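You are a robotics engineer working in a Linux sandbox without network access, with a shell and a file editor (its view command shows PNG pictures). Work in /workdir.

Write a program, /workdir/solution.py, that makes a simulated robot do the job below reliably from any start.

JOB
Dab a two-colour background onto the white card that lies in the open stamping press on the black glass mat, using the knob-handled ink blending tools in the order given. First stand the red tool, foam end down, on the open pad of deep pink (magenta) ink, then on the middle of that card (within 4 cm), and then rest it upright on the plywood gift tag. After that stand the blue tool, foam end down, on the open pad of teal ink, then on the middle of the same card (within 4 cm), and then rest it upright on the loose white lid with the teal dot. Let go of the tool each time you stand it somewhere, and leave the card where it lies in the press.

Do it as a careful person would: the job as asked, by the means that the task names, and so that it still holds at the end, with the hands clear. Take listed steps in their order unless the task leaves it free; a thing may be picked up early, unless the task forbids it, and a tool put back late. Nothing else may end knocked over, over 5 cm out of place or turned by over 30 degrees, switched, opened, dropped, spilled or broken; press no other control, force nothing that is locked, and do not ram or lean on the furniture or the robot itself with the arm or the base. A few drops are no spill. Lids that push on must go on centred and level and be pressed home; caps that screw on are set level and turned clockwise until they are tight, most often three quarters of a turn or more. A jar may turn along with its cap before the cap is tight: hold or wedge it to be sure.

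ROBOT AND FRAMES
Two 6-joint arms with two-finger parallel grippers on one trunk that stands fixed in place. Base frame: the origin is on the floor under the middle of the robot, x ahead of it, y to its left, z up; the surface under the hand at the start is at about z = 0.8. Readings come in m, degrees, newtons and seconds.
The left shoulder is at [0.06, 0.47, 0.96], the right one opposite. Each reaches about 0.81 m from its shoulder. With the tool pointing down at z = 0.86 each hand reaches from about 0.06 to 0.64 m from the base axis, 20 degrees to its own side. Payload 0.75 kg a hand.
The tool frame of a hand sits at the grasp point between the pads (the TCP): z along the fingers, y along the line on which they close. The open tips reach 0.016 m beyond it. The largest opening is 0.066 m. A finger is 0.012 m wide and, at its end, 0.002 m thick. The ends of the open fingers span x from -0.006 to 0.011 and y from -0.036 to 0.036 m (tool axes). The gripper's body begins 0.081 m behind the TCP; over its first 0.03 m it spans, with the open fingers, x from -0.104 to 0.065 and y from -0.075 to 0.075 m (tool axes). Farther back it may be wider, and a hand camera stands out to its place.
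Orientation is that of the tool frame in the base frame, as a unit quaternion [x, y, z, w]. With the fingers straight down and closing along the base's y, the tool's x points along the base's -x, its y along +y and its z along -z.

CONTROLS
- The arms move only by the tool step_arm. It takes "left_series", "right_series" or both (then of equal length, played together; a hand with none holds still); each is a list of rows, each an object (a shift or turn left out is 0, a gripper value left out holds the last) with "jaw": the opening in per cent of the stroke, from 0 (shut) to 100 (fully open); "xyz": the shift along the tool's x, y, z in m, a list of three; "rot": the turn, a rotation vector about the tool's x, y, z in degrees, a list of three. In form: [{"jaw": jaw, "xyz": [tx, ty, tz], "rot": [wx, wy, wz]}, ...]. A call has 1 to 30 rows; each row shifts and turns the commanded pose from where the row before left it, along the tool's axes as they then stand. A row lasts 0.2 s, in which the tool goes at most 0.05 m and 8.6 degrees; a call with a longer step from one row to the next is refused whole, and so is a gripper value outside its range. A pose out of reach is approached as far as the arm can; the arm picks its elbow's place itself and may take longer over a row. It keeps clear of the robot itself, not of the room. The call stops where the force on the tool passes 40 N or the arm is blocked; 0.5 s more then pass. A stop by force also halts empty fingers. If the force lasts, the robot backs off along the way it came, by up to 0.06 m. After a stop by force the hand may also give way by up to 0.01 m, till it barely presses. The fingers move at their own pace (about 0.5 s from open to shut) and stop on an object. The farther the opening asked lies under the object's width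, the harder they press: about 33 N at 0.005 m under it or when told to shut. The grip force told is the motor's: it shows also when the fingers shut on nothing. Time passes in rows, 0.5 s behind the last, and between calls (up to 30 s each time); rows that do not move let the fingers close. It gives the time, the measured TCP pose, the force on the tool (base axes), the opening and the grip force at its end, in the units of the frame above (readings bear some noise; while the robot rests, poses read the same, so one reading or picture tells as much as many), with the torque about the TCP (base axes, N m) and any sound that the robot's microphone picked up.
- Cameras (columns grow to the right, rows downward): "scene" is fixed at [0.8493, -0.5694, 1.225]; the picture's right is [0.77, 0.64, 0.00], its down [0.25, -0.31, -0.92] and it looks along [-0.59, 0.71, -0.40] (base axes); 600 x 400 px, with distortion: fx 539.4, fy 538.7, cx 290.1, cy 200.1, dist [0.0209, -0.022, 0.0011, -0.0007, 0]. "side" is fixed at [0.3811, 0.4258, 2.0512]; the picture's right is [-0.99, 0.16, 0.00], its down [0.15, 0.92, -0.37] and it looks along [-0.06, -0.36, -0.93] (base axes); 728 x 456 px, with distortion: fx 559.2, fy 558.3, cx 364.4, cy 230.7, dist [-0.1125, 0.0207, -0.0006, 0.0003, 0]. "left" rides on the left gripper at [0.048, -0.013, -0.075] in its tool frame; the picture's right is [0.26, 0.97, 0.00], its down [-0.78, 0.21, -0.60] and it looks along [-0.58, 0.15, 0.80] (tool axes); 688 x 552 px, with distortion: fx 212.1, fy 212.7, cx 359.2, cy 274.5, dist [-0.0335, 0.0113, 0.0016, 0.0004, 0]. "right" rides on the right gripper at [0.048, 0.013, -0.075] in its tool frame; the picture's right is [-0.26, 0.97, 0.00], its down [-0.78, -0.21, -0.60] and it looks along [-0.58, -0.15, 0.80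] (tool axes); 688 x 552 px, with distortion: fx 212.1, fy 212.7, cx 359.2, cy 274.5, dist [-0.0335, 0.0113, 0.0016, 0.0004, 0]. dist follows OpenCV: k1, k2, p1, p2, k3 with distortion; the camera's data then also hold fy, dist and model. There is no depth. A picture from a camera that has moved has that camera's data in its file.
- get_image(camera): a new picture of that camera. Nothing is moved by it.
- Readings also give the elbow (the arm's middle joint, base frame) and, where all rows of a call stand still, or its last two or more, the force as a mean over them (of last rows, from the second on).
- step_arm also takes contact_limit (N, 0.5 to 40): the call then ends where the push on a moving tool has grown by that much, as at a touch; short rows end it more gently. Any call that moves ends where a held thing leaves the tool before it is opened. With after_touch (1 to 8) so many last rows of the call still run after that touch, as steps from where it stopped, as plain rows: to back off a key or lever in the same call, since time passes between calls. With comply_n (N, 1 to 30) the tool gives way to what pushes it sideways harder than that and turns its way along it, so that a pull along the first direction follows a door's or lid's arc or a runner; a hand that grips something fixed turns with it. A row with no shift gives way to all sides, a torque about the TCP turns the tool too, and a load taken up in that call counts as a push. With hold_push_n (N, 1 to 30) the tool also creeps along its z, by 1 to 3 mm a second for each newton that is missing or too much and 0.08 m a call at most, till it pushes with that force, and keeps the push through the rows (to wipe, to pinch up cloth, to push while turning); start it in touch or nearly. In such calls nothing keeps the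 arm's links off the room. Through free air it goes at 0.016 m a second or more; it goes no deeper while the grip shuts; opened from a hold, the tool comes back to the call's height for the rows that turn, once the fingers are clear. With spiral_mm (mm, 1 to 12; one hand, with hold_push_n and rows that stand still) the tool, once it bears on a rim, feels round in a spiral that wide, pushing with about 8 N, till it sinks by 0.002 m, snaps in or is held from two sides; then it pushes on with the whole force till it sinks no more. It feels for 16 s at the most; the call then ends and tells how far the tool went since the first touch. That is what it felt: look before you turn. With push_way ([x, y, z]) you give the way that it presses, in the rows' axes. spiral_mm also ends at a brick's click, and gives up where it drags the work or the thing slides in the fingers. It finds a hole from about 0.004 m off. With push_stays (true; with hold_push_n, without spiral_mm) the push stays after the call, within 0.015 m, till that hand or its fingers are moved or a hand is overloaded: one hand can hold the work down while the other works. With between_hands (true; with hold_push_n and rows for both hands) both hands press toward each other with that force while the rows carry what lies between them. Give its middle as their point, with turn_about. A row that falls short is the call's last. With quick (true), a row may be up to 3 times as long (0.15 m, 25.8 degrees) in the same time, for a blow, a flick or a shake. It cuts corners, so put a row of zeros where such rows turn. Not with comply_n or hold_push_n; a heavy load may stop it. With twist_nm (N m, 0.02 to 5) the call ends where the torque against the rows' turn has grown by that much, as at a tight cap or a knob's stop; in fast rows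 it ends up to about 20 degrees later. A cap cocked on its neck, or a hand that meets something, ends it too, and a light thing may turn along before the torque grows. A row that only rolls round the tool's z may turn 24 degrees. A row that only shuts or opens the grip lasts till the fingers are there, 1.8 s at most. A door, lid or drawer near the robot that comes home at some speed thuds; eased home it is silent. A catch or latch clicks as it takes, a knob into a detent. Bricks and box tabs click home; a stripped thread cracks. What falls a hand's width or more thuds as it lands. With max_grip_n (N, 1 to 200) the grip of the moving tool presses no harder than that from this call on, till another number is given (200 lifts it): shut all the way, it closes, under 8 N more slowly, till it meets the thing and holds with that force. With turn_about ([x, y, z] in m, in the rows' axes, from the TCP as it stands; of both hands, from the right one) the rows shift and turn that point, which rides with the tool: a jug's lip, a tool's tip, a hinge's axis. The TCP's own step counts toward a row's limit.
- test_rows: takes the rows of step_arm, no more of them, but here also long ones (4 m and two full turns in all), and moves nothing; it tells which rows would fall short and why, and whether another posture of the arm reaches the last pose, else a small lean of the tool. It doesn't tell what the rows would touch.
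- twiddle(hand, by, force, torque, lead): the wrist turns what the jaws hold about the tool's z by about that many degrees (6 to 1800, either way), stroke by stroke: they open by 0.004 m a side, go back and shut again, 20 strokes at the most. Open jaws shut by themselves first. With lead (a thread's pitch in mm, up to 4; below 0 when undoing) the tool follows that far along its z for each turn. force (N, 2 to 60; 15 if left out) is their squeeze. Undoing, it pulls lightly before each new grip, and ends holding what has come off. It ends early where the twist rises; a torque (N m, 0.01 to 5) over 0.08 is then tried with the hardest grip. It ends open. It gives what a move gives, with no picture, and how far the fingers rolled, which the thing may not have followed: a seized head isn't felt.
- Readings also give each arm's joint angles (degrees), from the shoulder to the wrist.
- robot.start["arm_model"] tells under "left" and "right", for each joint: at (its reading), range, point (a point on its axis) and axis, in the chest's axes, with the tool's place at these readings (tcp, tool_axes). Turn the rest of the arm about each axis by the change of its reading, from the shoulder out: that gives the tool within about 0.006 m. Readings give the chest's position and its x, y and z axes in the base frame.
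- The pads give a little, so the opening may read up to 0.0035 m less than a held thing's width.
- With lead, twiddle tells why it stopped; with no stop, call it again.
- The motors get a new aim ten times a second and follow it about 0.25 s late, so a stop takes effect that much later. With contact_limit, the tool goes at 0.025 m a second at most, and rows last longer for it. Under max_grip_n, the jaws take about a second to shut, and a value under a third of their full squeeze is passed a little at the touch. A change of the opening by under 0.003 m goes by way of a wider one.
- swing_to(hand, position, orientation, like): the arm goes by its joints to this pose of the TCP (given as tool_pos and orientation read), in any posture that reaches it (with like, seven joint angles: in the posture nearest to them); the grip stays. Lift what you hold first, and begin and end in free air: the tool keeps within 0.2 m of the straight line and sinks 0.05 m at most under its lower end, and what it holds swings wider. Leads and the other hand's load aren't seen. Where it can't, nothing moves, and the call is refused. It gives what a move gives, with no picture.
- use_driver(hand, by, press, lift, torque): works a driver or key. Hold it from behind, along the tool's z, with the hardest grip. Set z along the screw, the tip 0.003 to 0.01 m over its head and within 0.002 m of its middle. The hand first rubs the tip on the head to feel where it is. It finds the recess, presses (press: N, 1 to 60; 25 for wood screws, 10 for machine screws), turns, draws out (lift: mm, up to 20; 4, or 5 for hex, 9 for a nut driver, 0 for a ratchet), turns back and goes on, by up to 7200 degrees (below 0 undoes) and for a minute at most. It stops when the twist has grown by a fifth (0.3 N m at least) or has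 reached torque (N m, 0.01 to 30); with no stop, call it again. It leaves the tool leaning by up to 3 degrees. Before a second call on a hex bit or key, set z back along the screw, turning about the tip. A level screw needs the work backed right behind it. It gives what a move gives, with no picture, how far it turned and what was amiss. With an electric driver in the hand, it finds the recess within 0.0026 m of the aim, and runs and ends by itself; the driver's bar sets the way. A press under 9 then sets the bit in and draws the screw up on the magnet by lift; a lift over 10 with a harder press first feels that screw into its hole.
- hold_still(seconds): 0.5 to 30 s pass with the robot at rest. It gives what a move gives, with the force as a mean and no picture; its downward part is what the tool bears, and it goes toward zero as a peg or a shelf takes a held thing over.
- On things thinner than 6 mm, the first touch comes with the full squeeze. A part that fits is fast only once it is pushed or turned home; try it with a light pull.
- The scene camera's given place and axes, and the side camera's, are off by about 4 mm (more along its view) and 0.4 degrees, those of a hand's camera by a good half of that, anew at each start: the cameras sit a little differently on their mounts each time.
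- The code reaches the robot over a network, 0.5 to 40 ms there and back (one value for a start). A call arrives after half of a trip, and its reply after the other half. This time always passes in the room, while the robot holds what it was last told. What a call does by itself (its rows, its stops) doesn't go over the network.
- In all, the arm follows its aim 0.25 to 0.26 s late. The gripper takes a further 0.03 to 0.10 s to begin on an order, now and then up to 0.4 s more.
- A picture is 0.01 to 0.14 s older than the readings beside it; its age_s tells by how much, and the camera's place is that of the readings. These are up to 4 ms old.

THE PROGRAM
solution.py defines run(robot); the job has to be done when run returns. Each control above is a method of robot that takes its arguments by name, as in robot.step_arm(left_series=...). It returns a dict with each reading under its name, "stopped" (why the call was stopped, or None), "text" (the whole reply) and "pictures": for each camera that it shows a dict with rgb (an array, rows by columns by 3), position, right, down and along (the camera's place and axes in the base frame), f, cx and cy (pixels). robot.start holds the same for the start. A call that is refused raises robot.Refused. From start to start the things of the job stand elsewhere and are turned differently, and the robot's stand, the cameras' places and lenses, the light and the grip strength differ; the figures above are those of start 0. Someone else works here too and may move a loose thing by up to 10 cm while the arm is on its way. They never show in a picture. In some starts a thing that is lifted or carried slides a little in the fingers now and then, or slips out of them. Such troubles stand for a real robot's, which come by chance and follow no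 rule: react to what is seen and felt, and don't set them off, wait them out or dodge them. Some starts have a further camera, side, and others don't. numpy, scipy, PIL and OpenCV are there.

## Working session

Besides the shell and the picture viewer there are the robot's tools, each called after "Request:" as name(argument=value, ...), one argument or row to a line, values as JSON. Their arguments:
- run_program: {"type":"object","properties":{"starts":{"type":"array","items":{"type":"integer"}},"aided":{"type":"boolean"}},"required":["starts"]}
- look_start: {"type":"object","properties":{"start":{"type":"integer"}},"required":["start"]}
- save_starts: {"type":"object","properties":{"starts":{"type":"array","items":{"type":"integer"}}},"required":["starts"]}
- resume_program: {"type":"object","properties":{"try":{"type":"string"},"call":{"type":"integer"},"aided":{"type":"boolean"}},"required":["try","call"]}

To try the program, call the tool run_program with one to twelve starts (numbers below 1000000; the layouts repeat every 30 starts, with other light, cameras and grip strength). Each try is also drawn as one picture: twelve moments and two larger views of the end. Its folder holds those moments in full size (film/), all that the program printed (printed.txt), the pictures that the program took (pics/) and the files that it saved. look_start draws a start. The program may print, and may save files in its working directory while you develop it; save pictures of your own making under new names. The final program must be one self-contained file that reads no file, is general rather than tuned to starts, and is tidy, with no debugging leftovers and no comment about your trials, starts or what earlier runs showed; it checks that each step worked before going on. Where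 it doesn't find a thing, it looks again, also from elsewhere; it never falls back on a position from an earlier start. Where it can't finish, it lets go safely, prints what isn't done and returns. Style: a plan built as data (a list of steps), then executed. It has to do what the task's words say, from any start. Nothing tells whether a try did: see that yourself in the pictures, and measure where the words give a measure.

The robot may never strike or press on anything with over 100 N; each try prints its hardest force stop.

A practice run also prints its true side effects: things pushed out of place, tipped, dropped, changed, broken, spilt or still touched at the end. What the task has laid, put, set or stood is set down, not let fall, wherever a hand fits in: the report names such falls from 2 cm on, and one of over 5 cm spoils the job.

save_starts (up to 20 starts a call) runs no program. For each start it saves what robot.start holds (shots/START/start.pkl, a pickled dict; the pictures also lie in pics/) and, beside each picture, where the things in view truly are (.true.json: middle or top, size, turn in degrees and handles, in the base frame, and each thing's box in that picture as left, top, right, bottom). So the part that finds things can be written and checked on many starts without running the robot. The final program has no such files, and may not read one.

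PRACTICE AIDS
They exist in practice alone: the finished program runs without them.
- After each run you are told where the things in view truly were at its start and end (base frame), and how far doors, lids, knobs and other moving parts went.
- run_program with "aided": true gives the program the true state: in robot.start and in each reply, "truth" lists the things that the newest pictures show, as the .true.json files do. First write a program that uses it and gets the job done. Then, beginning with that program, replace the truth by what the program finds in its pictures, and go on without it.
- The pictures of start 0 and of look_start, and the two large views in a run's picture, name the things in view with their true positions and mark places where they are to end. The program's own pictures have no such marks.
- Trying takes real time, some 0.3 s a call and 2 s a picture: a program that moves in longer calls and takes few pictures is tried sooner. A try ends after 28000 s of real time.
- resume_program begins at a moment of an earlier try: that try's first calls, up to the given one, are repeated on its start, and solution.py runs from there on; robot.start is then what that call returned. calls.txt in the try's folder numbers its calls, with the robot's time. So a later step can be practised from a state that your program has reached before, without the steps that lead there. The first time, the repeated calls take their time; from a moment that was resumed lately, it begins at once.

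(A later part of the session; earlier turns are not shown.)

Request:
run_program(
  starts=[882062,564195,362760,764545,795169,497316,160010,751138,878552,361193,180251,728299],
)

```text
start 882062: the program ran to its end; ended at 214 s after 148 calls; force stops 0; side effects: none; picture: runs/036_start882062/film.png
truly, at the start (base frame, m): ink blending tool middle [0.457, 0.155, 0.835], turned -67.0 degrees; pink ink pad middle [0.417, 0.046, 0.809], turned 28.0 degrees; card panel middle [0.667, 0.184, 0.81], its own corners [[0.596, 0.236, 0.81], [0.598, 0.127, 0.81], [0.739, 0.131, 0.81], [0.737, 0.24, 0.81]], 100% lying open; plywood gift tag middle [0.401, -0.217, 0.801], turned 119.0 degrees; ink blending tool middle [0.303, 0.242, 0.835], turned -11.0 degrees; teal ink pad middle [0.284, 0.084, 0.809], turned -93.0 degrees; teal ink pad lid middle [0.3, -0.08, 0.806], turned -90.0 degrees; lilac ink pad middle [0.659, 0.346, 0.814], turned -105.0 degrees; grey ink pad lid middle [0.529, -0.072, 0.82], turned 2.0 degrees; grey ink pad middle [0.529, -0.072, 0.814], turned 2.0 degrees; stamping press middle [0.698, 0.16, 0.812], turned -90.0 degrees; scrap paper sheet middle [0.698, 0.162, 0.809], its own corners [[0.589, 0.244, 0.809], [0.59, 0.079, 0.809], [0.807, 0.08, 0.809], [0.806, 0.245, 0.809]], 100% lying open; masking tape strip middle [0.642, 0.076, 0.813], turned -90.0 degrees; glass craft mat middle [0.708, 0.106, 0.802], turned -90.0 degrees; lilac ink pad lid middle [0.778, 0.355, 0.811], turned -91.0 degrees
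truly, at the end (base frame, m): ink blending tool middle [0.403, -0.219, 0.838], turned -91.0 degrees; pink ink pad middle [0.417, 0.046, 0.809], turned 28.0 degrees; card panel middle [0.668, 0.184, 0.81], its own corners [[0.596, 0.237, 0.81], [0.599, 0.128, 0.81], [0.74, 0.131, 0.81], [0.737, 0.24, 0.81]], 100% lying open; plywood gift tag middle [0.401, -0.217, 0.801], turned 119.0 degrees; ink blending tool middle [0.302, -0.082, 0.848], turned -32.0 degrees; teal ink pad middle [0.284, 0.084, 0.809], turned -93.0 degrees; teal ink pad lid middle [0.3, -0.08, 0.806], turned -90.0 degrees; grey ink pad lid middle [0.529, -0.072, 0.82], turned 2.0 degrees; cleaning cloth middle [0.405, -0.674, 0.803], its own corners [[0.296, -0.577, 0.803], [0.305, -0.772, 0.803], [0.501, -0.764, 0.806], [0.493, -0.57, 0.803]], 100% lying open; grey ink pad middle [0.529, -0.072, 0.814], turned 2.0 degrees; masking tape strip middle [0.642, 0.076, 0.813], turned -90.0 degrees; stamping press middle [0.698, 0.16, 0.812], turned -90.0 degrees; scrap paper sheet middle [0.698, 0.163, 0.809], its own corners [[0.589, 0.245, 0.809], [0.59, 0.079, 0.809], [0.807, 0.08, 0.809], [0.807, 0.246, 0.809]], 100% lying open; lilac ink pad middle [0.659, 0.346, 0.814], turned -105.0 degrees; glass craft mat middle [0.708, 0.106, 0.802], turned -90.0 degrees
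truly, parts that move: stamping press lid turns from 0 (shut) to 181 (open) degrees: 181 at the start, 181 to 181 on the way, 181 at the end

start 564195: the program ran to its end; ended at 211 s after 152 calls; force stops 0; side effects: none; picture: runs/036_start564195/film.png
truly, at the start (base frame, m): ink blending tool middle [0.453, 0.233, 0.835], turned -91.0 degrees; pink ink pad middle [0.417, 0.078, 0.809], turned -172.0 degrees; card panel middle [0.667, 0.234, 0.81], its own corners [[0.596, 0.286, 0.81], [0.598, 0.177, 0.81], [0.739, 0.181, 0.81], [0.737, 0.29, 0.81]], 100% lying open; plywood gift tag middle [0.432, -0.142, 0.801], turned -49.0 degrees; ink blending tool middle [0.264, 0.246, 0.835], turned 5.0 degrees; teal ink pad middle [0.289, 0.087, 0.809], turned 109.0 degrees; teal ink pad lid middle [0.3, -0.03, 0.806], turned -90.0 degrees; lilac ink pad middle [0.659, 0.396, 0.814], turned -105.0 degrees; grey ink pad lid middle [0.529, -0.022, 0.82], turned 2.0 degrees; grey ink pad middle [0.529, -0.022, 0.814], turned 2.0 degrees; stamping press middle [0.698, 0.21, 0.812], turned -90.0 degrees; scrap paper sheet middle [0.698, 0.212, 0.809], its own corners [[0.589, 0.294, 0.809], [0.59, 0.129, 0.809], [0.807, 0.13, 0.809], [0.806, 0.295, 0.809]], 100% lying open; masking tape strip middle [0.642, 0.126, 0.813], turned -90.0 degrees; lilac ink pad lid middle [0.778, 0.405, 0.811], turned -91.0 degrees; glass craft mat middle [0.708, 0.156, 0.802], turned -90.0 degrees
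truly, at the end (base frame, m): ink blending tool middle [0.434, -0.142, 0.838], turned -118.0 degrees; pink ink pad middle [0.417, 0.078, 0.809], turned -172.0 degrees; card panel middle [0.667, 0.234, 0.81], its own corners [[0.595, 0.287, 0.81], [0.598, 0.178, 0.81], [0.739, 0.181, 0.81], [0.736, 0.29, 0.81]], 100% lying open; plywood gift tag middle [0.432, -0.142, 0.801], turned -48.0 degrees; ink blending tool middle [0.299, -0.031, 0.848], turned -19.0 degrees; teal ink pad middle [0.291, 0.089, 0.809], turned 109.0 degrees; teal ink pad lid middle [0.3, -0.03, 0.806], turned -90.0 degrees; grey ink pad lid middle [0.529, -0.022, 0.82], turned 2.0 degrees; grey ink pad middle [0.529, -0.022, 0.814], turned 2.0 degrees; cleaning cloth middle [0.405, -0.624, 0.803], its own corners [[0.296, -0.527, 0.803], [0.305, -0.722, 0.803], [0.501, -0.714, 0.806], [0.493, -0.52, 0.803]], 100% lying open; masking tape strip middle [0.642, 0.126, 0.813], turned -90.0 degrees; scrap paper sheet middle [0.698, 0.212, 0.809], its own corners [[0.589, 0.295, 0.809], [0.59, 0.129, 0.809], [0.807, 0.13, 0.809], [0.806, 0.296, 0.809]], 100% lying open; stamping press middle [0.698, 0.21, 0.812], turned -90.0 degrees; glass craft mat middle [0.708, 0.156, 0.802], turned -90.0 degrees; background stamp middle [0.67, -0.013, 0.817], turned -89.0 degrees; lilac ink pad middle [0.659, 0.396, 0.814], turned -105.0 degrees
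truly, parts that move: stamping press lid turns from 0 (shut) to 181 (open) degrees: 181 at the start, 181 to 181 on the way, 181 at the end

start 362760: the program ran to its end; ended at 218 s after 156 calls; force stops 0; side effects: none; picture: runs/036_start362760/film.png
truly, at the start (base frame, m): ink blending tool middle [0.433, 0.147, 0.835], turned 112.0 degrees; pink ink pad middle [0.392, 0.031, 0.809], turned -28.0 degrees; card panel middle [0.667, 0.134, 0.81], its own corners [[0.596, 0.187, 0.81], [0.598, 0.078, 0.81], [0.739, 0.081, 0.81], [0.737, 0.19, 0.81]], 100% lying open; plywood gift tag middle [0.422, -0.164, 0.801], turned 147.0 degrees; ink blending tool middle [0.284, 0.142, 0.835], turned 135.0 degrees; teal ink pad middle [0.277, 0.029, 0.809], turned -172.0 degrees; teal ink pad lid middle [0.3, -0.13, 0.806], turned -90.0 degrees; grey ink pad lid middle [0.529, -0.122, 0.82], turned 2.0 degrees; grey ink pad middle [0.529, -0.122, 0.814], turned 2.0 degrees; background stamp middle [0.67, -0.113, 0.817], turned -89.0 degrees; masking tape strip middle [0.642, 0.026, 0.813], turned -90.0 degrees; stamping press lid middle [0.699, -0.096, 0.812], turned to 181.0 degrees (shut 0.0, open 181.0); foam pad middle [0.699, -0.105, 0.807], its own corners [[0.586, -0.027, 0.807], [0.594, -0.193, 0.806], [0.812, -0.182, 0.807], [0.804, -0.017, 0.807]], 100% lying open; spare card panel middle [0.62, -0.4, 0.8], its own corners [[0.553, -0.342, 0.8], [0.547, -0.45, 0.8], [0.687, -0.458, 0.8], [0.693, -0.35, 0.8]], 100% lying open
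truly, at the end (base frame, m): ink blending tool middle [0.425, -0.163, 0.838], turned 90.0 degrees; pink ink pad middle [0.392, 0.031, 0.809], turned -28.0 degrees; card panel middle [0.668, 0.134, 0.81], its own corners [[0.596, 0.187, 0.81], [0.598, 0.078, 0.81], [0.739, 0.082, 0.81], [0.737, 0.191, 0.81]], 100% lying open; plywood gift tag middle [0.422, -0.164, 0.801], turned 147.0 degrees; ink blending tool middle [0.301, -0.132, 0.848], turned 121.0 degrees; teal ink pad middle [0.277, 0.029, 0.809], turned -172.0 degrees; teal ink pad lid middle [0.3, -0.13, 0.806], turned -90.0 degrees; masking tape strip middle [0.642, 0.026, 0.813], turned -90.0 degrees; cleaning cloth middle [0.405, -0.724, 0.803], its own corners [[0.296, -0.627, 0.803], [0.305, -0.822, 0.803], [0.502, -0.814, 0.806], [0.493, -0.62, 0.803]], 100% lying open; grey ink pad lid middle [0.529, -0.122, 0.82], turned 2.0 degrees; lilac ink pad middle [0.659, 0.296, 0.814], turned -105.0 degrees; grey ink pad middle [0.529, -0.122, 0.814], turned 2.0 degrees; stamping press middle [0.698, 0.11, 0.812], turned -90.0 degrees; scrap paper sheet middle [0.698, 0.113, 0.809], its own corners [[0.589, 0.195, 0.809], [0.59, 0.029, 0.809], [0.807, 0.031, 0.809], [0.806, 0.196, 0.809]], 100% lying open; glass craft mat middle [0.708, 0.057, 0.802], turned -90.0 degrees
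truly, parts that move: stamping press lid turns from 0 (shut) to 181 (open) degrees: 181 at the start, 181 to 181 on the way, 181 at the end

start 764545: the program ran to its end; ended at 205 s after 148 calls; force stops 0; side effects: none; picture: runs/036_start764545/film.png
truly, at the start (base frame, m): ink blending tool middle [0.38, 0.143, 0.835], turned -138.0 degrees; pink ink pad middle [0.444, 0.035, 0.809], turned 11.0 degrees; card panel middle [0.667, 0.134, 0.81], its own corners [[0.596, 0.186, 0.81], [0.598, 0.077, 0.81], [0.739, 0.081, 0.81], [0.737, 0.19, 0.81]], 100% lying open; plywood gift tag middle [0.419, -0.173, 0.801], turned -36.0 degrees; ink blending tool middle [0.273, 0.139, 0.835], turned -81.0 degrees; teal ink pad middle [0.272, -0.025, 0.809], turned -90.0 degrees; teal ink pad lid middle [0.3, -0.13, 0.806], turned -90.0 degrees; grey ink pad lid middle [0.529, -0.122, 0.82], turned 2.0 degrees; grey ink pad middle [0.529, -0.122, 0.814], turned 2.0 degrees; masking tape strip middle [0.642, 0.026, 0.813], turned -90.0 degrees; background stamp middle [0.67, -0.114, 0.817], turned -89.0 degrees; stamping press lid middle [0.699, -0.096, 0.812], turned to 181.0 degrees (shut 0.0, open 181.0); foam pad middle [0.699, -0.105, 0.807], its own corners [[0.586, -0.027, 0.807], [0.594, -0.193, 0.806], [0.812, -0.183, 0.807], [0.804, -0.017, 0.807]], 100% lying open; stamping press middle [0.698, 0.11, 0.812], turned -90.0 degrees; scrap paper sheet middle [0.698, 0.112, 0.809], its own corners [[0.589, 0.194, 0.809], [0.59, 0.029, 0.809], [0.807, 0.03, 0.809], [0.806, 0.195, 0.809]], 100% lying open; lilac ink pad middle [0.659, 0.296, 0.814], turned -105.0 degrees
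truly, at the end (base frame, m): ink blending tool middle [0.42, -0.173, 0.838], turned -155.0 degrees; pink ink pad middle [0.444, 0.035, 0.809], turned 11.0 degrees; card panel middle [0.667, 0.134, 0.81], its own corners [[0.595, 0.187, 0.81], [0.598, 0.078, 0.81], [0.739, 0.081, 0.81], [0.736, 0.19, 0.81]], 100% lying open; plywood gift tag middle [0.419, -0.173, 0.801], turned -36.0 degrees; ink blending tool middle [0.302, -0.132, 0.848], turned -95.0 degrees; teal ink pad middle [0.272, -0.025, 0.809], turned -90.0 degrees; teal ink pad lid middle [0.3, -0.13, 0.806], turned -90.0 degrees; masking tape strip middle [0.642, 0.026, 0.813], turned -90.0 degrees; lilac ink pad middle [0.659, 0.296, 0.814], turned -105.0 degrees; cleaning cloth middle [0.405, -0.724, 0.803], its own corners [[0.296, -0.627, 0.803], [0.305, -0.822, 0.803], [0.501, -0.814, 0.806], [0.493, -0.62, 0.803]], 100% lying open; grey ink pad lid middle [0.529, -0.122, 0.82], turned 2.0 degrees; grey ink pad middle [0.529, -0.122, 0.814], turned 2.0 degrees; scrap paper sheet middle [0.698, 0.112, 0.809], its own corners [[0.589, 0.195, 0.809], [0.589, 0.029, 0.809], [0.807, 0.03, 0.809], [0.806, 0.196, 0.809]], 100% lying open; stamping press middle [0.698, 0.11, 0.812], turned -90.0 degrees; glass craft mat middle [0.708, 0.056, 0.802], turned -90.0 degrees
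truly, parts that move: stamping press lid turns from 0 (shut) to 181 (open) degrees: 181 at the start, 181 to 181 on the way, 181 at the end

start 795169: the program ran to its end; ended at 209 s after 147 calls; force stops 0; side effects: none; picture: runs/036_start795169/film.png
truly, at the start (base frame, m): ink blending tool middle [0.451, 0.176, 0.835], turned 67.0 degrees; pink ink pad middle [0.403, 0.077, 0.809], turned 177.0 degrees; card panel middle [0.667, 0.184, 0.81], its own corners [[0.596, 0.236, 0.81], [0.598, 0.127, 0.81], [0.739, 0.131, 0.81], [0.737, 0.24, 0.81]], 100% lying open; plywood gift tag middle [0.431, -0.105, 0.801], turned 85.0 degrees; ink blending tool middle [0.356, 0.213, 0.835], turned 41.0 degrees; teal ink pad middle [0.277, 0.061, 0.809], turned -55.0 degrees; teal ink pad lid middle [0.3, -0.08, 0.806], turned -90.0 degrees; grey ink pad lid middle [0.529, -0.072, 0.82], turned 2.0 degrees; grey ink pad middle [0.529, -0.072, 0.814], turned 2.0 degrees; background stamp middle [0.67, -0.064, 0.817], turned -89.0 degrees; masking tape strip middle [0.642, 0.076, 0.813], turned -90.0 degrees; stamping press lid middle [0.699, -0.046, 0.812], turned to 181.0 degrees (shut 0.0, open 181.0); foam pad middle [0.699, -0.055, 0.807], its own corners [[0.586, 0.023, 0.807], [0.594, -0.143, 0.806], [0.812, -0.133, 0.807], [0.804, 0.033, 0.807]], 100% lying open
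truly, at the end (base frame, m): ink blending tool middle [0.432, -0.106, 0.838], turned 61.0 degrees; pink ink pad middle [0.403, 0.077, 0.809], turned 177.0 degrees; card panel middle [0.667, 0.184, 0.81], its own corners [[0.595, 0.236, 0.81], [0.598, 0.127, 0.81], [0.739, 0.131, 0.81], [0.736, 0.24, 0.81]], 100% lying open; plywood gift tag middle [0.431, -0.105, 0.801], turned 85.0 degrees; ink blending tool middle [0.299, -0.082, 0.848], turned 23.0 degrees; teal ink pad middle [0.277, 0.061, 0.809], turned -55.0 degrees; teal ink pad lid middle [0.3, -0.08, 0.806], turned -90.0 degrees; grey ink pad lid middle [0.529, -0.072, 0.82], turned 2.0 degrees; cleaning cloth middle [0.405, -0.674, 0.803], its own corners [[0.296, -0.577, 0.803], [0.305, -0.772, 0.803], [0.501, -0.764, 0.806], [0.493, -0.57, 0.803]], 100% lying open; grey ink pad middle [0.529, -0.072, 0.814], turned 2.0 degrees; masking tape strip middle [0.642, 0.076, 0.813], turned -90.0 degrees; scrap paper sheet middle [0.698, 0.162, 0.809], its own corners [[0.588, 0.244, 0.809], [0.59, 0.078, 0.809], [0.807, 0.08, 0.809], [0.806, 0.246, 0.809]], 100% lying open; stamping press middle [0.698, 0.16, 0.812], turned -90.0 degrees; lilac ink pad middle [0.659, 0.346, 0.814], turned -105.0 degrees; glass craft mat middle [0.708, 0.106, 0.802], turned -90.0 degrees; background stamp middle [0.67, -0.064, 0.817], turned -89.0 degrees
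truly, parts that move: stamping press lid turns from 0 (shut) to 181 (open) degrees: 181 at the start, 181 to 181 on the way, 181 at the end

start 497316: the program ran to its end; ended at 213 s after 151 calls; force stops 0; side effects: none; picture: runs/036_start497316/film.png
truly, at the start (base frame, m): ink blending tool middle [0.451, 0.131, 0.835], turned -110.0 degrees; pink ink pad middle [0.417, 0.028, 0.809], turned 3.0 degrees; card panel middle [0.667, 0.184, 0.81], its own corners [[0.596, 0.236, 0.81], [0.598, 0.127, 0.81], [0.739, 0.131, 0.81], [0.737, 0.24, 0.81]], 100% lying open; plywood gift tag middle [0.341, -0.172, 0.801], turned -160.0 degrees; ink blending tool middle [0.295, 0.245, 0.835], turned -132.0 degrees; teal ink pad middle [0.292, 0.111, 0.809], turned 180.0 degrees; teal ink pad lid middle [0.3, -0.08, 0.806], turned -90.0 degrees; grey ink pad lid middle [0.529, -0.072, 0.82], turned 2.0 degrees; grey ink pad middle [0.529, -0.072, 0.814], turned 2.0 degrees; background stamp middle [0.67, -0.064, 0.817], turned -89.0 degrees; masking tape strip middle [0.642, 0.076, 0.813], turned -90.0 degrees; stamping press lid middle [0.699, -0.046, 0.812], turned to 181.0 degrees (shut 0.0, open 181.0); foam pad middle [0.699, -0.055, 0.807], its own corners [[0.586, 0.023, 0.807], [0.594, -0.143, 0.806], [0.812, -0.133, 0.807], [0.804, 0.033, 0.807]], 100% lying open; lilac ink pad middle [0.659, 0.346, 0.814], turned -105.0 degrees; spare card panel middle [0.62, -0.35, 0.8], its own corners [[0.553, -0.293, 0.8], [0.547, -0.4, 0.8], [0.687, -0.408, 0.8], [0.693, -0.3, 0.8]], 100% lying open
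truly, at the end (base frame, m): ink blending tool middle [0.342, -0.173, 0.838], turned -137.0 degrees; pink ink pad middle [0.434, -0.034, 0.809], turned 4.0 degrees; card panel middle [0.667, 0.183, 0.81], its own corners [[0.595, 0.236, 0.81], [0.598, 0.127, 0.81], [0.739, 0.13, 0.81], [0.736, 0.239, 0.81]], 100% lying open; plywood gift tag middle [0.341, -0.172, 0.801], turned -160.0 degrees; ink blending tool middle [0.302, -0.082, 0.848], turned -146.0 degrees; teal ink pad middle [0.292, 0.111, 0.809], turned 180.0 degrees; teal ink pad lid middle [0.3, -0.08, 0.806], turned -90.0 degrees; cleaning cloth middle [0.405, -0.674, 0.803], its own corners [[0.296, -0.577, 0.803], [0.305, -0.772, 0.803], [0.501, -0.764, 0.806], [0.493, -0.57, 0.803]], 100% lying open; grey ink pad lid middle [0.529, -0.072, 0.82], turned 2.0 degrees; masking tape strip middle [0.642, 0.076, 0.813], turned -90.0 degrees; grey ink pad middle [0.529, -0.072, 0.814], turned 2.0 degrees; scrap paper sheet middle [0.697, 0.162, 0.809], its own corners [[0.588, 0.244, 0.809], [0.589, 0.078, 0.809], [0.807, 0.079, 0.809], [0.805, 0.245, 0.809]], 100% lying open; stamping press middle [0.698, 0.16, 0.812], turned -90.0 degrees; lilac ink pad middle [0.659, 0.346, 0.814], turned -105.0 degrees; glass craft mat middle [0.708, 0.106, 0.802], turned -90.0 degrees
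truly, parts that move: stamping press lid turns from 0 (shut) to 181 (open) degrees: 181 at the start, 181 to 181 on the way, 181 at the end

start 160010: the program ran to its end; ended at 265 s after 178 calls; force stops 0; side effects: none; picture: runs/036_start160010/film.png
truly, at the start (base frame, m): ink blending tool middle [0.511, 0.181, 0.835], turned -17.0 degrees; pink ink pad middle [0.483, 0.06, 0.809], turned 100.0 degrees; card panel middle [0.717, 0.184, 0.81], its own corners [[0.646, 0.237, 0.81], [0.648, 0.128, 0.81], [0.789, 0.131, 0.81], [0.787, 0.24, 0.81]], 100% lying open; plywood gift tag middle [0.454, -0.155, 0.801], turned -113.0 degrees; ink blending tool middle [0.358, 0.227, 0.835], turned -51.0 degrees; teal ink pad middle [0.321, 0.078, 0.809], turned 13.0 degrees; teal ink pad lid middle [0.35, -0.08, 0.806], turned -90.0 degrees; grey ink pad lid middle [0.579, -0.072, 0.82], turned 2.0 degrees; grey ink pad middle [0.579, -0.072, 0.814], turned 2.0 degrees; background stamp middle [0.72, -0.063, 0.817], turned -89.0 degrees; masking tape strip middle [0.692, 0.076, 0.813], turned -90.0 degrees; lilac ink pad middle [0.709, 0.346, 0.814], turned -105.0 degrees; stamping press lid middle [0.749, -0.046, 0.812], turned to 181.0 degrees (shut 0.0, open 181.0); foam pad middle [0.749, -0.055, 0.807], its own corners [[0.636, 0.023, 0.807], [0.644, -0.143, 0.806], [0.862, -0.132, 0.807], [0.854, 0.033, 0.807]], 100% lying open
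truly, at the end (base frame, m): ink blending tool middle [0.453, -0.158, 0.838], turned -39.0 degrees; pink ink pad middle [0.485, 0.063, 0.809], turned 99.0 degrees; card panel middle [0.717, 0.184, 0.81], its own corners [[0.645, 0.236, 0.81], [0.648, 0.127, 0.81], [0.789, 0.131, 0.81], [0.786, 0.24, 0.81]], 100% lying open; plywood gift tag middle [0.454, -0.155, 0.801], turned -113.0 degrees; ink blending tool middle [0.348, -0.085, 0.848], turned -74.0 degrees; teal ink pad middle [0.321, 0.078, 0.809], turned 13.0 degrees; teal ink pad lid middle [0.35, -0.08, 0.806], turned -90.0 degrees; grey ink pad lid middle [0.579, -0.072, 0.82], turned 2.0 degrees; cleaning cloth middle [0.455, -0.674, 0.803], its own corners [[0.346, -0.577, 0.803], [0.355, -0.772, 0.803], [0.552, -0.764, 0.806], [0.543, -0.57, 0.803]], 100% lying open; grey ink pad middle [0.579, -0.072, 0.814], turned 2.0 degrees; masking tape strip middle [0.692, 0.076, 0.813], turned -90.0 degrees
truly, parts that move: stamping press lid turns from 0 (shut) to 181 (open) degrees: 181 at the start, 181 to 181 on the way, 181 at the end; embosser crank turns from 0 (shut) to 360 (open) degrees: 0 at the start, 0 to 0 on the way, 0 at the end; embossing folder leaf turns from 0 (shut) to 112 (open) degrees: -0 at the start, -0 to -0 on the way, -0 at the end; embosser platform slides from 0 (shut) to 252 (open) mm: 0 at the start, 0 to 0 on the way, 0 at the end

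start 751138: the program ran to its end; ended at 206 s after 147 calls; force stops 0; side effects: none; picture: runs/036_start751138/film.png
truly, at the start (base frame, m): ink blending tool middle [0.41, 0.181, 0.835], turned 43.0 degrees; pink ink pad middle [0.425, 0.093, 0.809], turned 82.0 degrees; card panel middle [0.667, 0.184, 0.81], its own corners [[0.596, 0.236, 0.81], [0.598, 0.127, 0.81], [0.739, 0.131, 0.81], [0.737, 0.24, 0.81]], 100% lying open; plywood gift tag middle [0.419, -0.093, 0.801], turned -180.0 degrees; ink blending tool middle [0.306, 0.212, 0.835], turned -8.0 degrees; teal ink pad middle [0.288, 0.114, 0.809], turned -92.0 degrees; teal ink pad lid middle [0.3, -0.08, 0.806], turned -90.0 degrees; grey ink pad lid middle [0.529, -0.072, 0.82], turned 2.0 degrees; grey ink pad middle [0.529, -0.072, 0.814], turned 2.0 degrees; lilac ink pad middle [0.659, 0.346, 0.814], turned -105.0 degrees; background stamp middle [0.67, -0.064, 0.817], turned -89.0 degrees; masking tape strip middle [0.642, 0.076, 0.813], turned -90.0 degrees; stamping press middle [0.698, 0.16, 0.812], turned -90.0 degrees; scrap paper sheet middle [0.698, 0.162, 0.809], its own corners [[0.589, 0.244, 0.809], [0.59, 0.079, 0.809], [0.807, 0.08, 0.809], [0.806, 0.245, 0.809]], 100% lying open; stamping press lid middle [0.699, -0.046, 0.812], turned to 181.0 degrees (shut 0.0, open 181.0); foam pad middle [0.699, -0.055, 0.807], its own corners [[0.586, 0.023, 0.807], [0.594, -0.143, 0.806], [0.812, -0.133, 0.807], [0.804, 0.033, 0.807]], 100% lying open
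truly, at the end (base frame, m): ink blending tool middle [0.419, -0.095, 0.838], turned 27.0 degrees; pink ink pad middle [0.425, 0.093, 0.809], turned 82.0 degrees; card panel middle [0.668, 0.184, 0.81], its own corners [[0.596, 0.237, 0.81], [0.599, 0.128, 0.81], [0.74, 0.131, 0.81], [0.737, 0.24, 0.81]], 100% lying open; plywood gift tag middle [0.419, -0.093, 0.801], turned -180.0 degrees; ink blending tool middle [0.3, -0.081, 0.848], turned -22.0 degrees; teal ink pad middle [0.288, 0.114, 0.809], turned -92.0 degrees; teal ink pad lid middle [0.3, -0.08, 0.806], turned -90.0 degrees; grey ink pad lid middle [0.529, -0.072, 0.82], turned 2.0 degrees; cleaning cloth middle [0.405, -0.674, 0.803], its own corners [[0.296, -0.577, 0.803], [0.305, -0.772, 0.803], [0.501, -0.764, 0.806], [0.493, -0.57, 0.803]], 100% lying open; grey ink pad middle [0.529, -0.072, 0.814], turned 2.0 degrees; masking tape strip middle [0.642, 0.076, 0.813], turned -90.0 degrees; stamping press middle [0.698, 0.16, 0.812], turned -90.0 degrees; scrap paper sheet middle [0.698, 0.163, 0.809], its own corners [[0.589, 0.245, 0.809], [0.59, 0.079, 0.809], [0.807, 0.08, 0.809], [0.806, 0.246, 0.809]], 100% lying open; lilac ink pad middle [0.659, 0.346, 0.814], turned -105.0 degrees; glass craft mat middle [0.708, 0.106, 0.802], turned -90.0 degrees; background stamp middle [0.67, -0.063, 0.817], turned -89.0 degrees
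truly, parts that move: stamping press lid turns from 0 (shut) to 181 (open) degrees: 181 at the start, 181 to 181 on the way, 181 at the end

start 878552: the program ran to its end; ended at 205 s after 145 calls; force stops 0; side effects: none; picture: runs/036_start878552/film.png
truly, at the start (base frame, m): ink blending tool middle [0.457, 0.155, 0.835], turned -67.0 degrees; pink ink pad middle [0.417, 0.046, 0.809], turned 28.0 degrees; card panel middle [0.667, 0.184, 0.81], its own corners [[0.596, 0.236, 0.81], [0.598, 0.127, 0.81], [0.739, 0.131, 0.81], [0.737, 0.24, 0.81]], 100% lying open; plywood gift tag middle [0.401, -0.217, 0.801], turned 119.0 degrees; ink blending tool middle [0.303, 0.242, 0.835], turned -11.0 degrees; teal ink pad middle [0.284, 0.084, 0.809], turned -93.0 degrees; teal ink pad lid middle [0.3, -0.08, 0.806], turned -90.0 degrees; grey ink pad lid middle [0.529, -0.072, 0.82], turned 2.0 degrees; grey ink pad middle [0.529, -0.072, 0.814], turned 2.0 degrees; background stamp middle [0.67, -0.064, 0.817], turned -89.0 degrees; masking tape strip middle [0.642, 0.076, 0.813], turned -90.0 degrees; stamping press lid middle [0.699, -0.046, 0.812], turned to 181.0 degrees (shut 0.0, open 181.0); foam pad middle [0.699, -0.055, 0.807], its own corners [[0.586, 0.023, 0.807], [0.594, -0.143, 0.806], [0.812, -0.133, 0.807], [0.804, 0.033, 0.807]], 100% lying open; spare card panel middle [0.62, -0.35, 0.8], its own corners [[0.553, -0.293, 0.8], [0.547, -0.4, 0.8], [0.687, -0.408, 0.8], [0.693, -0.3, 0.8]], 100% lying open
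truly, at the end (base frame, m): ink blending tool middle [0.402, -0.218, 0.838], turned -92.0 degrees; pink ink pad middle [0.417, 0.046, 0.809], turned 28.0 degrees; card panel middle [0.668, 0.184, 0.81], its own corners [[0.596, 0.237, 0.81], [0.599, 0.128, 0.81], [0.739, 0.132, 0.81], [0.737, 0.24, 0.81]], 100% lying open; plywood gift tag middle [0.401, -0.217, 0.801], turned 119.0 degrees; ink blending tool middle [0.302, -0.081, 0.848], turned -37.0 degrees; teal ink pad middle [0.279, 0.08, 0.809], turned -93.0 degrees; teal ink pad lid middle [0.3, -0.08, 0.806], turned -90.0 degrees; grey ink pad lid middle [0.529, -0.072, 0.82], turned 2.0 degrees; cleaning cloth middle [0.405, -0.674, 0.803], its own corners [[0.296, -0.577, 0.803], [0.305, -0.772, 0.803], [0.501, -0.764, 0.806], [0.493, -0.57, 0.803]], 100% lying open; grey ink pad middle [0.529, -0.072, 0.814], turned 2.0 degrees; masking tape strip middle [0.642, 0.076, 0.813], turned -90.0 degrees; stamping press middle [0.698, 0.16, 0.812], turned -90.0 degrees; scrap paper sheet middle [0.698, 0.163, 0.809], its own corners [[0.589, 0.245, 0.809], [0.59, 0.079, 0.809], [0.807, 0.08, 0.809], [0.806, 0.246, 0.809]], 100% lying open; lilac ink pad middle [0.659, 0.346, 0.814], turned -105.0 degrees; glass craft mat middle [0.708, 0.106, 0.802], turned -90.0 degrees
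truly, parts that move: stamping press lid turns from 0 (shut) to 181 (open) degrees: 181 at the start, 181 to 181 on the way, 181 at the end

start 361193: the program ran to its end; ended at 209 s after 148 calls; force stops 0; side effects: none; picture: runs/036_start361193/film.png
truly, at the start (base frame, m): ink blending tool middle [0.411, 0.135, 0.835], turned -24.0 degrees; pink ink pad middle [0.427, 0.048, 0.809], turned 72.0 degrees; card panel middle [0.667, 0.134, 0.81], its own corners [[0.596, 0.187, 0.81], [0.598, 0.078, 0.81], [0.739, 0.081, 0.81], [0.737, 0.19, 0.81]], 100% lying open; plywood gift tag middle [0.382, -0.223, 0.801], turned -88.0 degrees; ink blending tool middle [0.281, 0.155, 0.835], turned -75.0 degrees; teal ink pad middle [0.286, 0.004, 0.809], turned -66.0 degrees; teal ink pad lid middle [0.3, -0.13, 0.806], turned -90.0 degrees; grey ink pad lid middle [0.529, -0.122, 0.82], turned 2.0 degrees; grey ink pad middle [0.529, -0.122, 0.814], turned 2.0 degrees; background stamp middle [0.67, -0.113, 0.817], turned -89.0 degrees; masking tape strip middle [0.642, 0.026, 0.813], turned -90.0 degrees; stamping press lid middle [0.699, -0.096, 0.812], turned to 181.0 degrees (shut 0.0, open 181.0); foam pad middle [0.699, -0.105, 0.807], its own corners [[0.586, -0.027, 0.807], [0.594, -0.193, 0.806], [0.812, -0.182, 0.807], [0.804, -0.017, 0.807]], 100% lying open; spare card panel middle [0.62, -0.4, 0.8], its own corners [[0.553, -0.342, 0.8], [0.547, -0.45, 0.8], [0.687, -0.458, 0.8], [0.693, -0.35, 0.8]], 100% lying open; lilac ink pad middle [0.659, 0.296, 0.814], turned -105.0 degrees; stamping press middle [0.698, 0.11, 0.812], turned -90.0 degrees
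truly, at the end (base frame, m): ink blending tool middle [0.384, -0.224, 0.838], turned -50.0 degrees; pink ink pad middle [0.427, 0.048, 0.809], turned 72.0 degrees; card panel middle [0.667, 0.134, 0.81], its own corners [[0.595, 0.187, 0.81], [0.598, 0.078, 0.81], [0.739, 0.082, 0.81], [0.736, 0.191, 0.81]], 100% lying open; plywood gift tag middle [0.383, -0.224, 0.801], turned -88.0 degrees; ink blending tool middle [0.302, -0.132, 0.848], turned -91.0 degrees; teal ink pad middle [0.286, 0.004, 0.809], turned -66.0 degrees; teal ink pad lid middle [0.3, -0.13, 0.806], turned -90.0 degrees; masking tape strip middle [0.642, 0.026, 0.813], turned -90.0 degrees; cleaning cloth middle [0.405, -0.724, 0.803], its own corners [[0.296, -0.627, 0.803], [0.305, -0.822, 0.803], [0.502, -0.814, 0.806], [0.493, -0.62, 0.803]], 100% lying open; lilac ink pad middle [0.659, 0.296, 0.814], turned -105.0 degrees; grey ink pad lid middle [0.529, -0.122, 0.82], turned 2.0 degrees; grey ink pad middle [0.529, -0.122, 0.814], turned 2.0 degrees; scrap paper sheet middle [0.698, 0.113, 0.809], its own corners [[0.589, 0.195, 0.809], [0.589, 0.029, 0.809], [0.807, 0.031, 0.809], [0.806, 0.196, 0.809]], 100% lying open; stamping press middle [0.698, 0.11, 0.812], turned -90.0 degrees; glass craft mat middle [0.708, 0.057, 0.802], turned -90.0 degrees
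truly, parts that move: stamping press lid turns from 0 (shut) to 181 (open) degrees: 181 at the start, 181 to 181 on the way, 181 at the end

start 180251: the program ran to its end; ended at 194 s after 142 calls; force stops 0; side effects: none; picture: runs/036_start180251/film.png
truly, at the start (base frame, m): ink blending tool middle [0.465, 0.19, 0.835], turned -49.0 degrees; pink ink pad middle [0.422, 0.058, 0.809], turned 84.0 degrees; card panel middle [0.667, 0.234, 0.81], its own corners [[0.596, 0.287, 0.81], [0.598, 0.178, 0.81], [0.739, 0.181, 0.81], [0.737, 0.29, 0.81]], 100% lying open; plywood gift tag middle [0.423, -0.042, 0.801], turned 128.0 degrees; ink blending tool middle [0.325, 0.273, 0.835], turned 49.0 degrees; teal ink pad middle [0.284, 0.17, 0.809], turned 72.0 degrees; teal ink pad lid middle [0.3, -0.03, 0.806], turned -90.0 degrees; grey ink pad lid middle [0.529, -0.022, 0.82], turned 2.0 degrees; grey ink pad middle [0.529, -0.022, 0.814], turned 2.0 degrees; background stamp middle [0.67, -0.013, 0.817], turned -89.0 degrees; masking tape strip middle [0.642, 0.126, 0.813], turned -90.0 degrees; stamping press lid middle [0.699, 0.004, 0.812], turned to 181.0 degrees (shut 0.0, open 181.0); foam pad middle [0.699, -0.005, 0.807], its own corners [[0.586, 0.073, 0.807], [0.594, -0.093, 0.806], [0.812, -0.082, 0.807], [0.804, 0.083, 0.807]], 100% lying open; spare card panel middle [0.62, -0.3, 0.8], its own corners [[0.553, -0.242, 0.8], [0.547, -0.35, 0.8], [0.687, -0.358, 0.8], [0.693, -0.25, 0.8]], 100% lying open; glass craft mat middle [0.708, 0.156, 0.802], turned -90.0 degrees; lilac ink pad middle [0.659, 0.396, 0.814], turned -105.0 degrees
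truly, at the end (base frame, m): ink blending tool middle [0.424, -0.041, 0.838], turned -73.0 degrees; pink ink pad middle [0.422, 0.058, 0.809], turned 84.0 degrees; card panel middle [0.667, 0.234, 0.81], its own corners [[0.596, 0.287, 0.81], [0.598, 0.178, 0.81], [0.739, 0.181, 0.81], [0.737, 0.29, 0.81]], 100% lying open; plywood gift tag middle [0.423, -0.042, 0.801], turned 128.0 degrees; ink blending tool middle [0.301, -0.032, 0.848], turned 20.0 degrees; teal ink pad middle [0.284, 0.17, 0.809], turned 72.0 degrees; teal ink pad lid middle [0.3, -0.03, 0.806], turned -90.0 degrees; grey ink pad lid middle [0.529, -0.022, 0.82], turned 2.0 degrees; grey ink pad middle [0.529, -0.022, 0.814], turned 2.0 degrees; cleaning cloth middle [0.405, -0.624, 0.803], its own corners [[0.296, -0.527, 0.803], [0.305, -0.722, 0.803], [0.502, -0.714, 0.806], [0.493, -0.52, 0.803]], 100% lying open; masking tape strip middle [0.642, 0.126, 0.813], turned -90.0 degrees; scrap paper sheet middle [0.698, 0.213, 0.809], its own corners [[0.589, 0.295, 0.809], [0.59, 0.129, 0.809], [0.807, 0.131, 0.809], [0.806, 0.296, 0.809]], 100% lying open; stamping press middle [0.698, 0.21, 0.812], turned -90.0 degrees; glass craft mat middle [0.708, 0.157, 0.802], turned -90.0 degrees; background stamp middle [0.67, -0.013, 0.817], turned -89.0 degrees; lilac ink pad middle [0.659, 0.396, 0.814], turned -105.0 degrees
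truly, parts that move: stamping press lid turns from 0 (shut) to 181 (open) degrees: 181 at the start, 181 to 181 on the way, 181 at the end

start 728299: the program ran to its end; ended at 210 s after 150 calls; force stops 0; side effects: none; picture: runs/036_start728299/film.png
truly, at the start (base frame, m): ink blending tool middle [0.451, 0.176, 0.835], turned 67.0 degrees; pink ink pad middle [0.403, 0.077, 0.809], turned 177.0 degrees; card panel middle [0.667, 0.184, 0.81], its own corners [[0.596, 0.237, 0.81], [0.598, 0.128, 0.81], [0.739, 0.131, 0.81], [0.737, 0.24, 0.81]], 100% lying open; plywood gift tag middle [0.431, -0.105, 0.801], turned 85.0 degrees; ink blending tool middle [0.356, 0.213, 0.835], turned 41.0 degrees; teal ink pad middle [0.277, 0.061, 0.809], turned -55.0 degrees; teal ink pad lid middle [0.3, -0.08, 0.806], turned -90.0 degrees; grey ink pad lid middle [0.529, -0.072, 0.82], turned 2.0 degrees; grey ink pad middle [0.529, -0.072, 0.814], turned 2.0 degrees; lilac ink pad middle [0.659, 0.346, 0.814], turned -105.0 degrees; background stamp middle [0.67, -0.063, 0.817], turned -89.0 degrees; masking tape strip middle [0.642, 0.076, 0.813], turned -90.0 degrees; stamping press middle [0.698, 0.16, 0.812], turned -90.0 degrees; scrap paper sheet middle [0.698, 0.162, 0.809], its own corners [[0.589, 0.244, 0.809], [0.59, 0.079, 0.809], [0.807, 0.08, 0.809], [0.806, 0.246, 0.809]], 100% lying open; stamping press lid middle [0.699, -0.046, 0.812], turned to 181.0 degrees (shut 0.0, open 181.0); foam pad middle [0.699, -0.055, 0.807], its own corners [[0.586, 0.023, 0.807], [0.594, -0.143, 0.806], [0.812, -0.132, 0.807], [0.804, 0.033, 0.807]], 100% lying open
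truly, at the end (base frame, m): ink blending tool middle [0.433, -0.11, 0.838], turned 48.0 degrees; pink ink pad middle [0.403, 0.077, 0.809], turned 177.0 degrees; card panel middle [0.667, 0.183, 0.81], its own corners [[0.595, 0.236, 0.81], [0.598, 0.127, 0.81], [0.739, 0.131, 0.81], [0.736, 0.24, 0.81]], 100% lying open; plywood gift tag middle [0.431, -0.105, 0.801], turned 85.0 degrees; ink blending tool middle [0.301, -0.082, 0.848], turned 25.0 degrees; teal ink pad middle [0.277, 0.061, 0.809], turned -55.0 degrees; teal ink pad lid middle [0.3, -0.08, 0.806], turned -90.0 degrees; grey ink pad lid middle [0.529, -0.072, 0.82], turned 2.0 degrees; cleaning cloth middle [0.405, -0.674, 0.803], its own corners [[0.296, -0.577, 0.803], [0.305, -0.772, 0.803], [0.502, -0.764, 0.806], [0.493, -0.57, 0.803]], 100% lying open; grey ink pad middle [0.529, -0.072, 0.814], turned 2.0 degrees; masking tape strip middle [0.642, 0.076, 0.813], turned -90.0 degrees; scrap paper sheet middle [0.697, 0.162, 0.809], its own corners [[0.588, 0.244, 0.809], [0.589, 0.078, 0.809], [0.806, 0.079, 0.809], [0.805, 0.245, 0.809]], 100% lying open; stamping press middle [0.698, 0.16, 0.812], turned -90.0 degrees; lilac ink pad middle [0.659, 0.346, 0.814], turned -105.0 degrees; glass craft mat middle [0.708, 0.106, 0.802], turned -90.0 degrees; background stamp middle [0.67, -0.063, 0.817], turned -89.0 degrees
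truly, parts that move: stamping press lid turns from 0 (shut) to 181 (open) degrees: 181 at the start, 181 to 181 on the way, 181 at the end
```

```bash
cd /workdir; wc -c runs/036*/printed.txt; python3 inks.py 036 | cut -c1-32; python3 dabs.py 036; ls runs/036_start160010; head -5 runs/036_start160010/calls.txt | cut -c1-200
```

```text
0 runs/036_start160010/printed.txt
0 runs/036_start180251/printed.txt
0 runs/036_start361193/printed.txt
0 runs/036_start362760/printed.txt
0 runs/036_start497316/printed.txt
0 runs/036_start564195/printed.txt
0 runs/036_start728299/printed.txt
0 runs/036_start751138/printed.txt
0 runs/036_start764545/printed.txt
0 runs/036_start795169/printed.txt
0 runs/036_start878552/printed.txt
0 runs/036_start882062/printed.txt
0 total
036_start160010   [1.1  1.42]  p
036_start180251   [1.   0.85]  p
036_start361193   [1.09 1.24]  p
036_start362760   [1.14 1.33]  p
036_start497316   [1.17 1.39]  p
036_start564195   [1.22 1.34]  p
036_start728299   [1.05 1.31]  p
036_start751138   [1.39 0.42]  p
036_start764545   [1.14 0.45]  p
036_start795169   [0.59 1.33]  p
036_start878552   [0.35 0.97]  p
036_start882062   [0.69 1.03]  p
160010 ink centroid off 2 mm area 1787
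180251 ink centroid off 8 mm area 1460
361193 ink centroid off 12 mm area 1546
362760 ink centroid off 5 mm area 1737
497316 ink centroid off 5 mm area 1235
564195 ink centroid off 10 mm area 1635
728299 ink centroid off 9 mm area 1487
751138 ink centroid off 12 mm area 1319
764545 ink centroid off 3 mm area 1210
795169 ink centroid off 14 mm area 1372
878552 ink centroid off 12 mm area 1586
882062 ink centroid off 1 mm area 1259
calls.txt
film
film.png
pics
printed.txt
solution.py
1 2.0 s swing_to
2 3.2 s swing_to
3 4.5 s step_arm
4 4.6 s get_image
5 10.6 s step_arm
```

View /workdir/v/a.png

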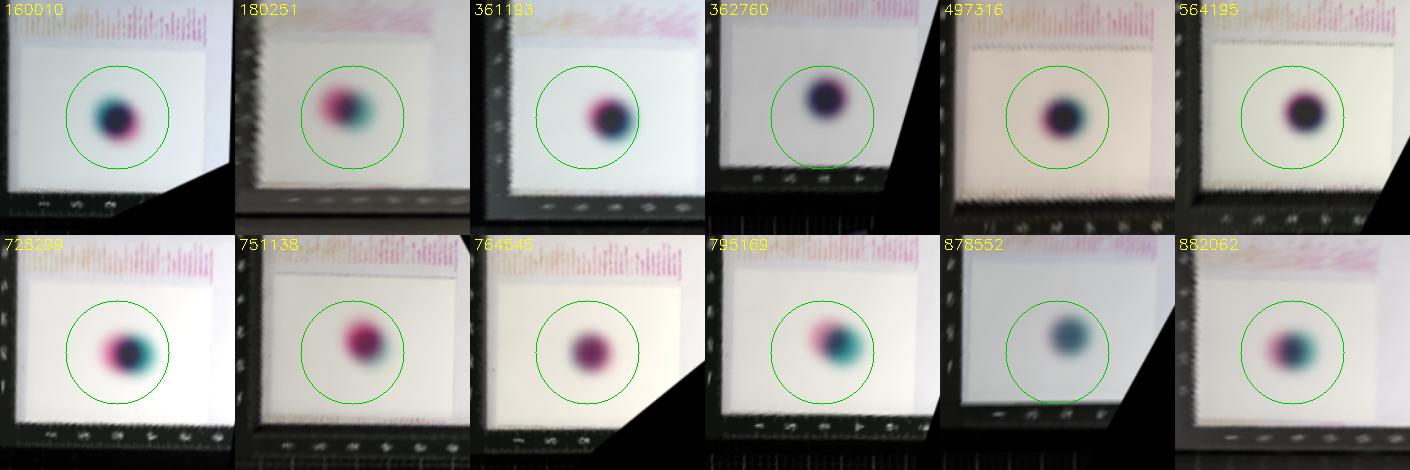

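View /workdir/runs/036_start160010/film.png

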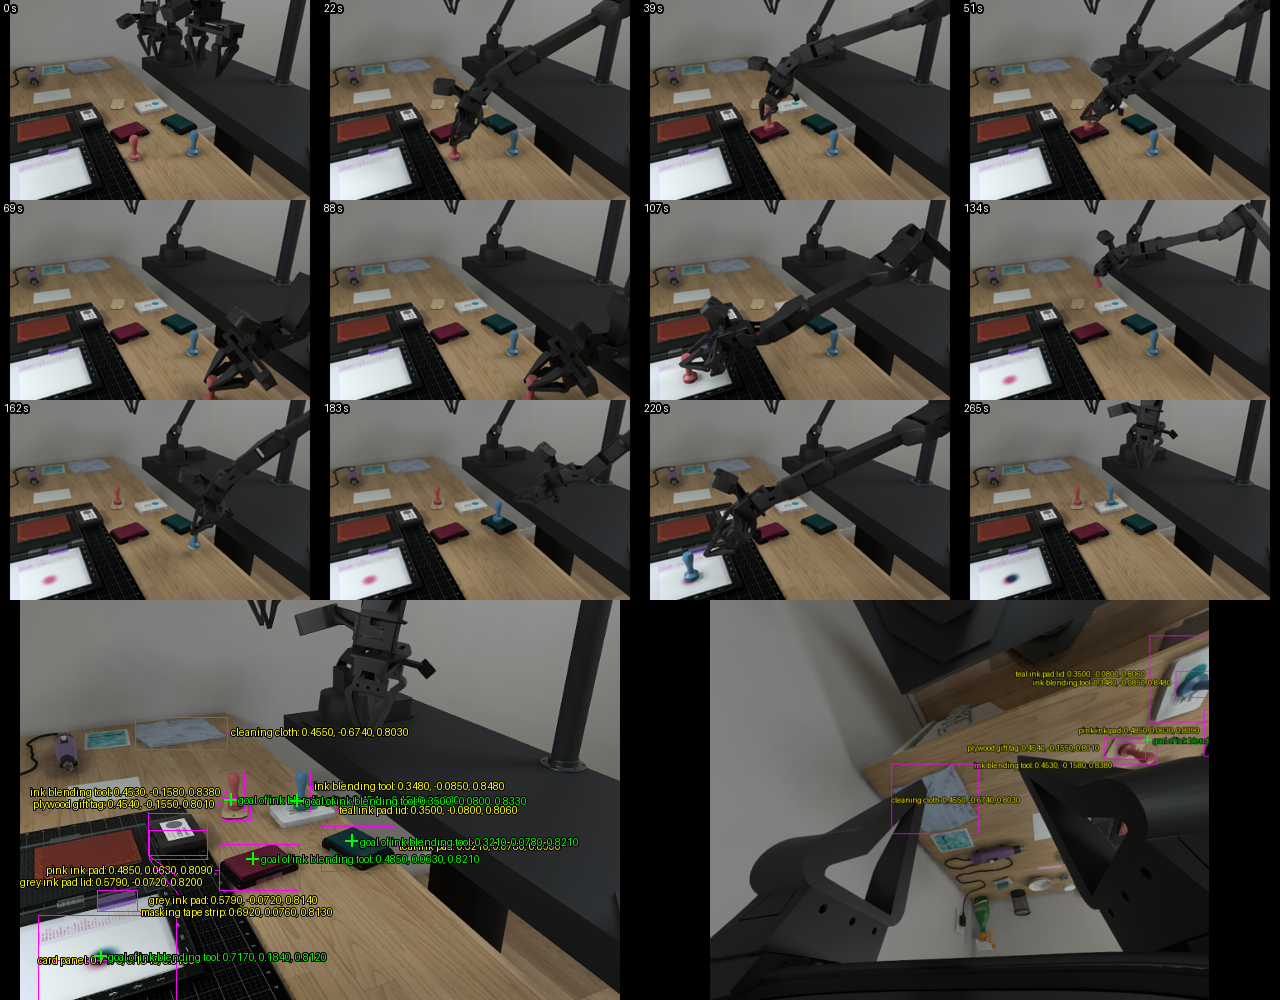

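```bash
cd /workdir && sed -n 30,62p runs/036_start160010/calls.txt | tr '\n' ';'; echo; ls runs/036_start160010/pics | grep png | head -30 | tr '\n' ' '; cat sheet2.py; cat replay.py | head -30
```

```text
30 46.8 s step_arm;31 46.8 s get_image;32 48.7 s step_arm;33 48.8 s get_image;34 50.5 s step_arm;35 50.6 s get_image;36 52.5 s step_arm;37 54.8 s step_arm;38 56.6 s step_arm;39 56.6 s get_image;40 61.5 s step_arm;41 61.5 s get_image;42 64.1 s step_arm;43 65.9 s step_arm;44 67.2 s step_arm;45 68.0 s step_arm;46 69.1 s step_arm;47 72.1 s step_arm;48 74.5 s step_arm;49 75.4 s step_arm;50 77.8 s step_arm;51 77.8 s get_image;52 81.8 s step_arm;53 81.8 s get_image;54 84.3 s step_arm;55 84.3 s get_image;56 86.4 s step_arm;57 86.4 s get_image;58 88.5 s step_arm;59 90.2 s step_arm;60 90.3 s get_image;61 95.2 s step_arm;62 95.2 s get_image;
000_left.png 000_right.png 000_scene.png 000_side.png 004_left.png 007_left.png 010_left.png 012_left.png 014_left.png 018_left.png 021_left.png 023_left.png 027_left.png 033_left.png 036_left.png 038_left.png 040_left.png 043_left.png 048_left.png 050_left.png 063_left.png 066_left.png 068_left.png 070_left.png 074_left.png 077_left.png 079_left.png 082_left.png 084_left.png 089_left.png import cv2,numpy as np,glob,sys
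d=sys.argv[1]; idx=eval(sys.argv[2]); fs=sorted(glob.glob(d+'/pics/*left.png')); ims=[]
for i in idx:
    f=fs[i]; im=cv2.imread(f)[60:300,250:490].copy(); cv2.putText(im,f'{i}:'+f[-12:-9],(5,20),0,.6,(0,255,255),2); ims.append(im)
ims+=[ims[0]*0]*(-len(ims)%6)
cv2.imwrite(sys.argv[3] if len(sys.argv)>3 else 'v/a.png',np.vstack([np.hstack(ims[i:i+6]) for i in range(0,len(ims),6)]))
print(len(fs))
from devlib import *
import sys
def replay(d,show=None,quiet=False,stop=999):
    EV=pickle.load(open(d+'/events.pkl','rb')); fs=iter(sorted(glob.glob(d+'/pics/*left.png'))[1:]); W=None; ims=[]; rec=[]
    for e in EV:
        if e[0]=='take': W.take(e[1],Pose(e[2],e[3])); continue
        if e[0]=='leave': W.leave(Pose(e[1],e[2]),*e[3:]); continue
        if e[0]!='observe': getattr(W,e[0])(*e[1:]); continue
        _,n,pic,R,p,width,wanted,tr=e; pic=dict(pic,rgb=cv2.imread(next(fs))[...,::-1].copy()); W=W or World(Pose(R,p))
        if n>stop: break
        seen=W.observe(pic,Pose(R,p),width,wanted); er=W.error; x=''; r=dict(n=n,seen=seen,m=dict(W.matches))
        if W.held:
            T=W['hand']@W.in_hand; tilt=np.degrees(np.arccos(T.R[2,2])); x=f"HELD {W.grip_match:.2f} knob {W.in_hand(.059*UP)*1000} tilt {tilt:.1f} z {T.p[2]:.4f}"; r['grip']=W.grip_match
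            tt=sorted([t for t in tr or [] if 'blending' in t['name']],key=lambda t:np.linalg.norm(t['centre']-T.p))
            if tt: x+=f" | dz {(T(.0355*UP)[2]-tt[0]['centre'][2])*1000:.1f} truetilt {tt[0].get('tilt')}"; r.update(dz=(T(.0355*UP)[2]-tt[0]['centre'][2])*1000,dt=tilt-tt[0].get('tilt',0))
        rec.append(r)
        if not quiet: print(n,er[:3]/DEG,er[3:]*1000,brief(W,seen),x)
        if show and n in show: ims.append(draw(W,pic,seen,str(n)))
    if ims: sheet(ims,'v/a.png',min(3,len(ims)),1 if len(ims)<3 else .8)
    return rec,W
if __name__=='__main__': replay(sys.argv[1],[int(a) for a in sys.argv[2:]])
```

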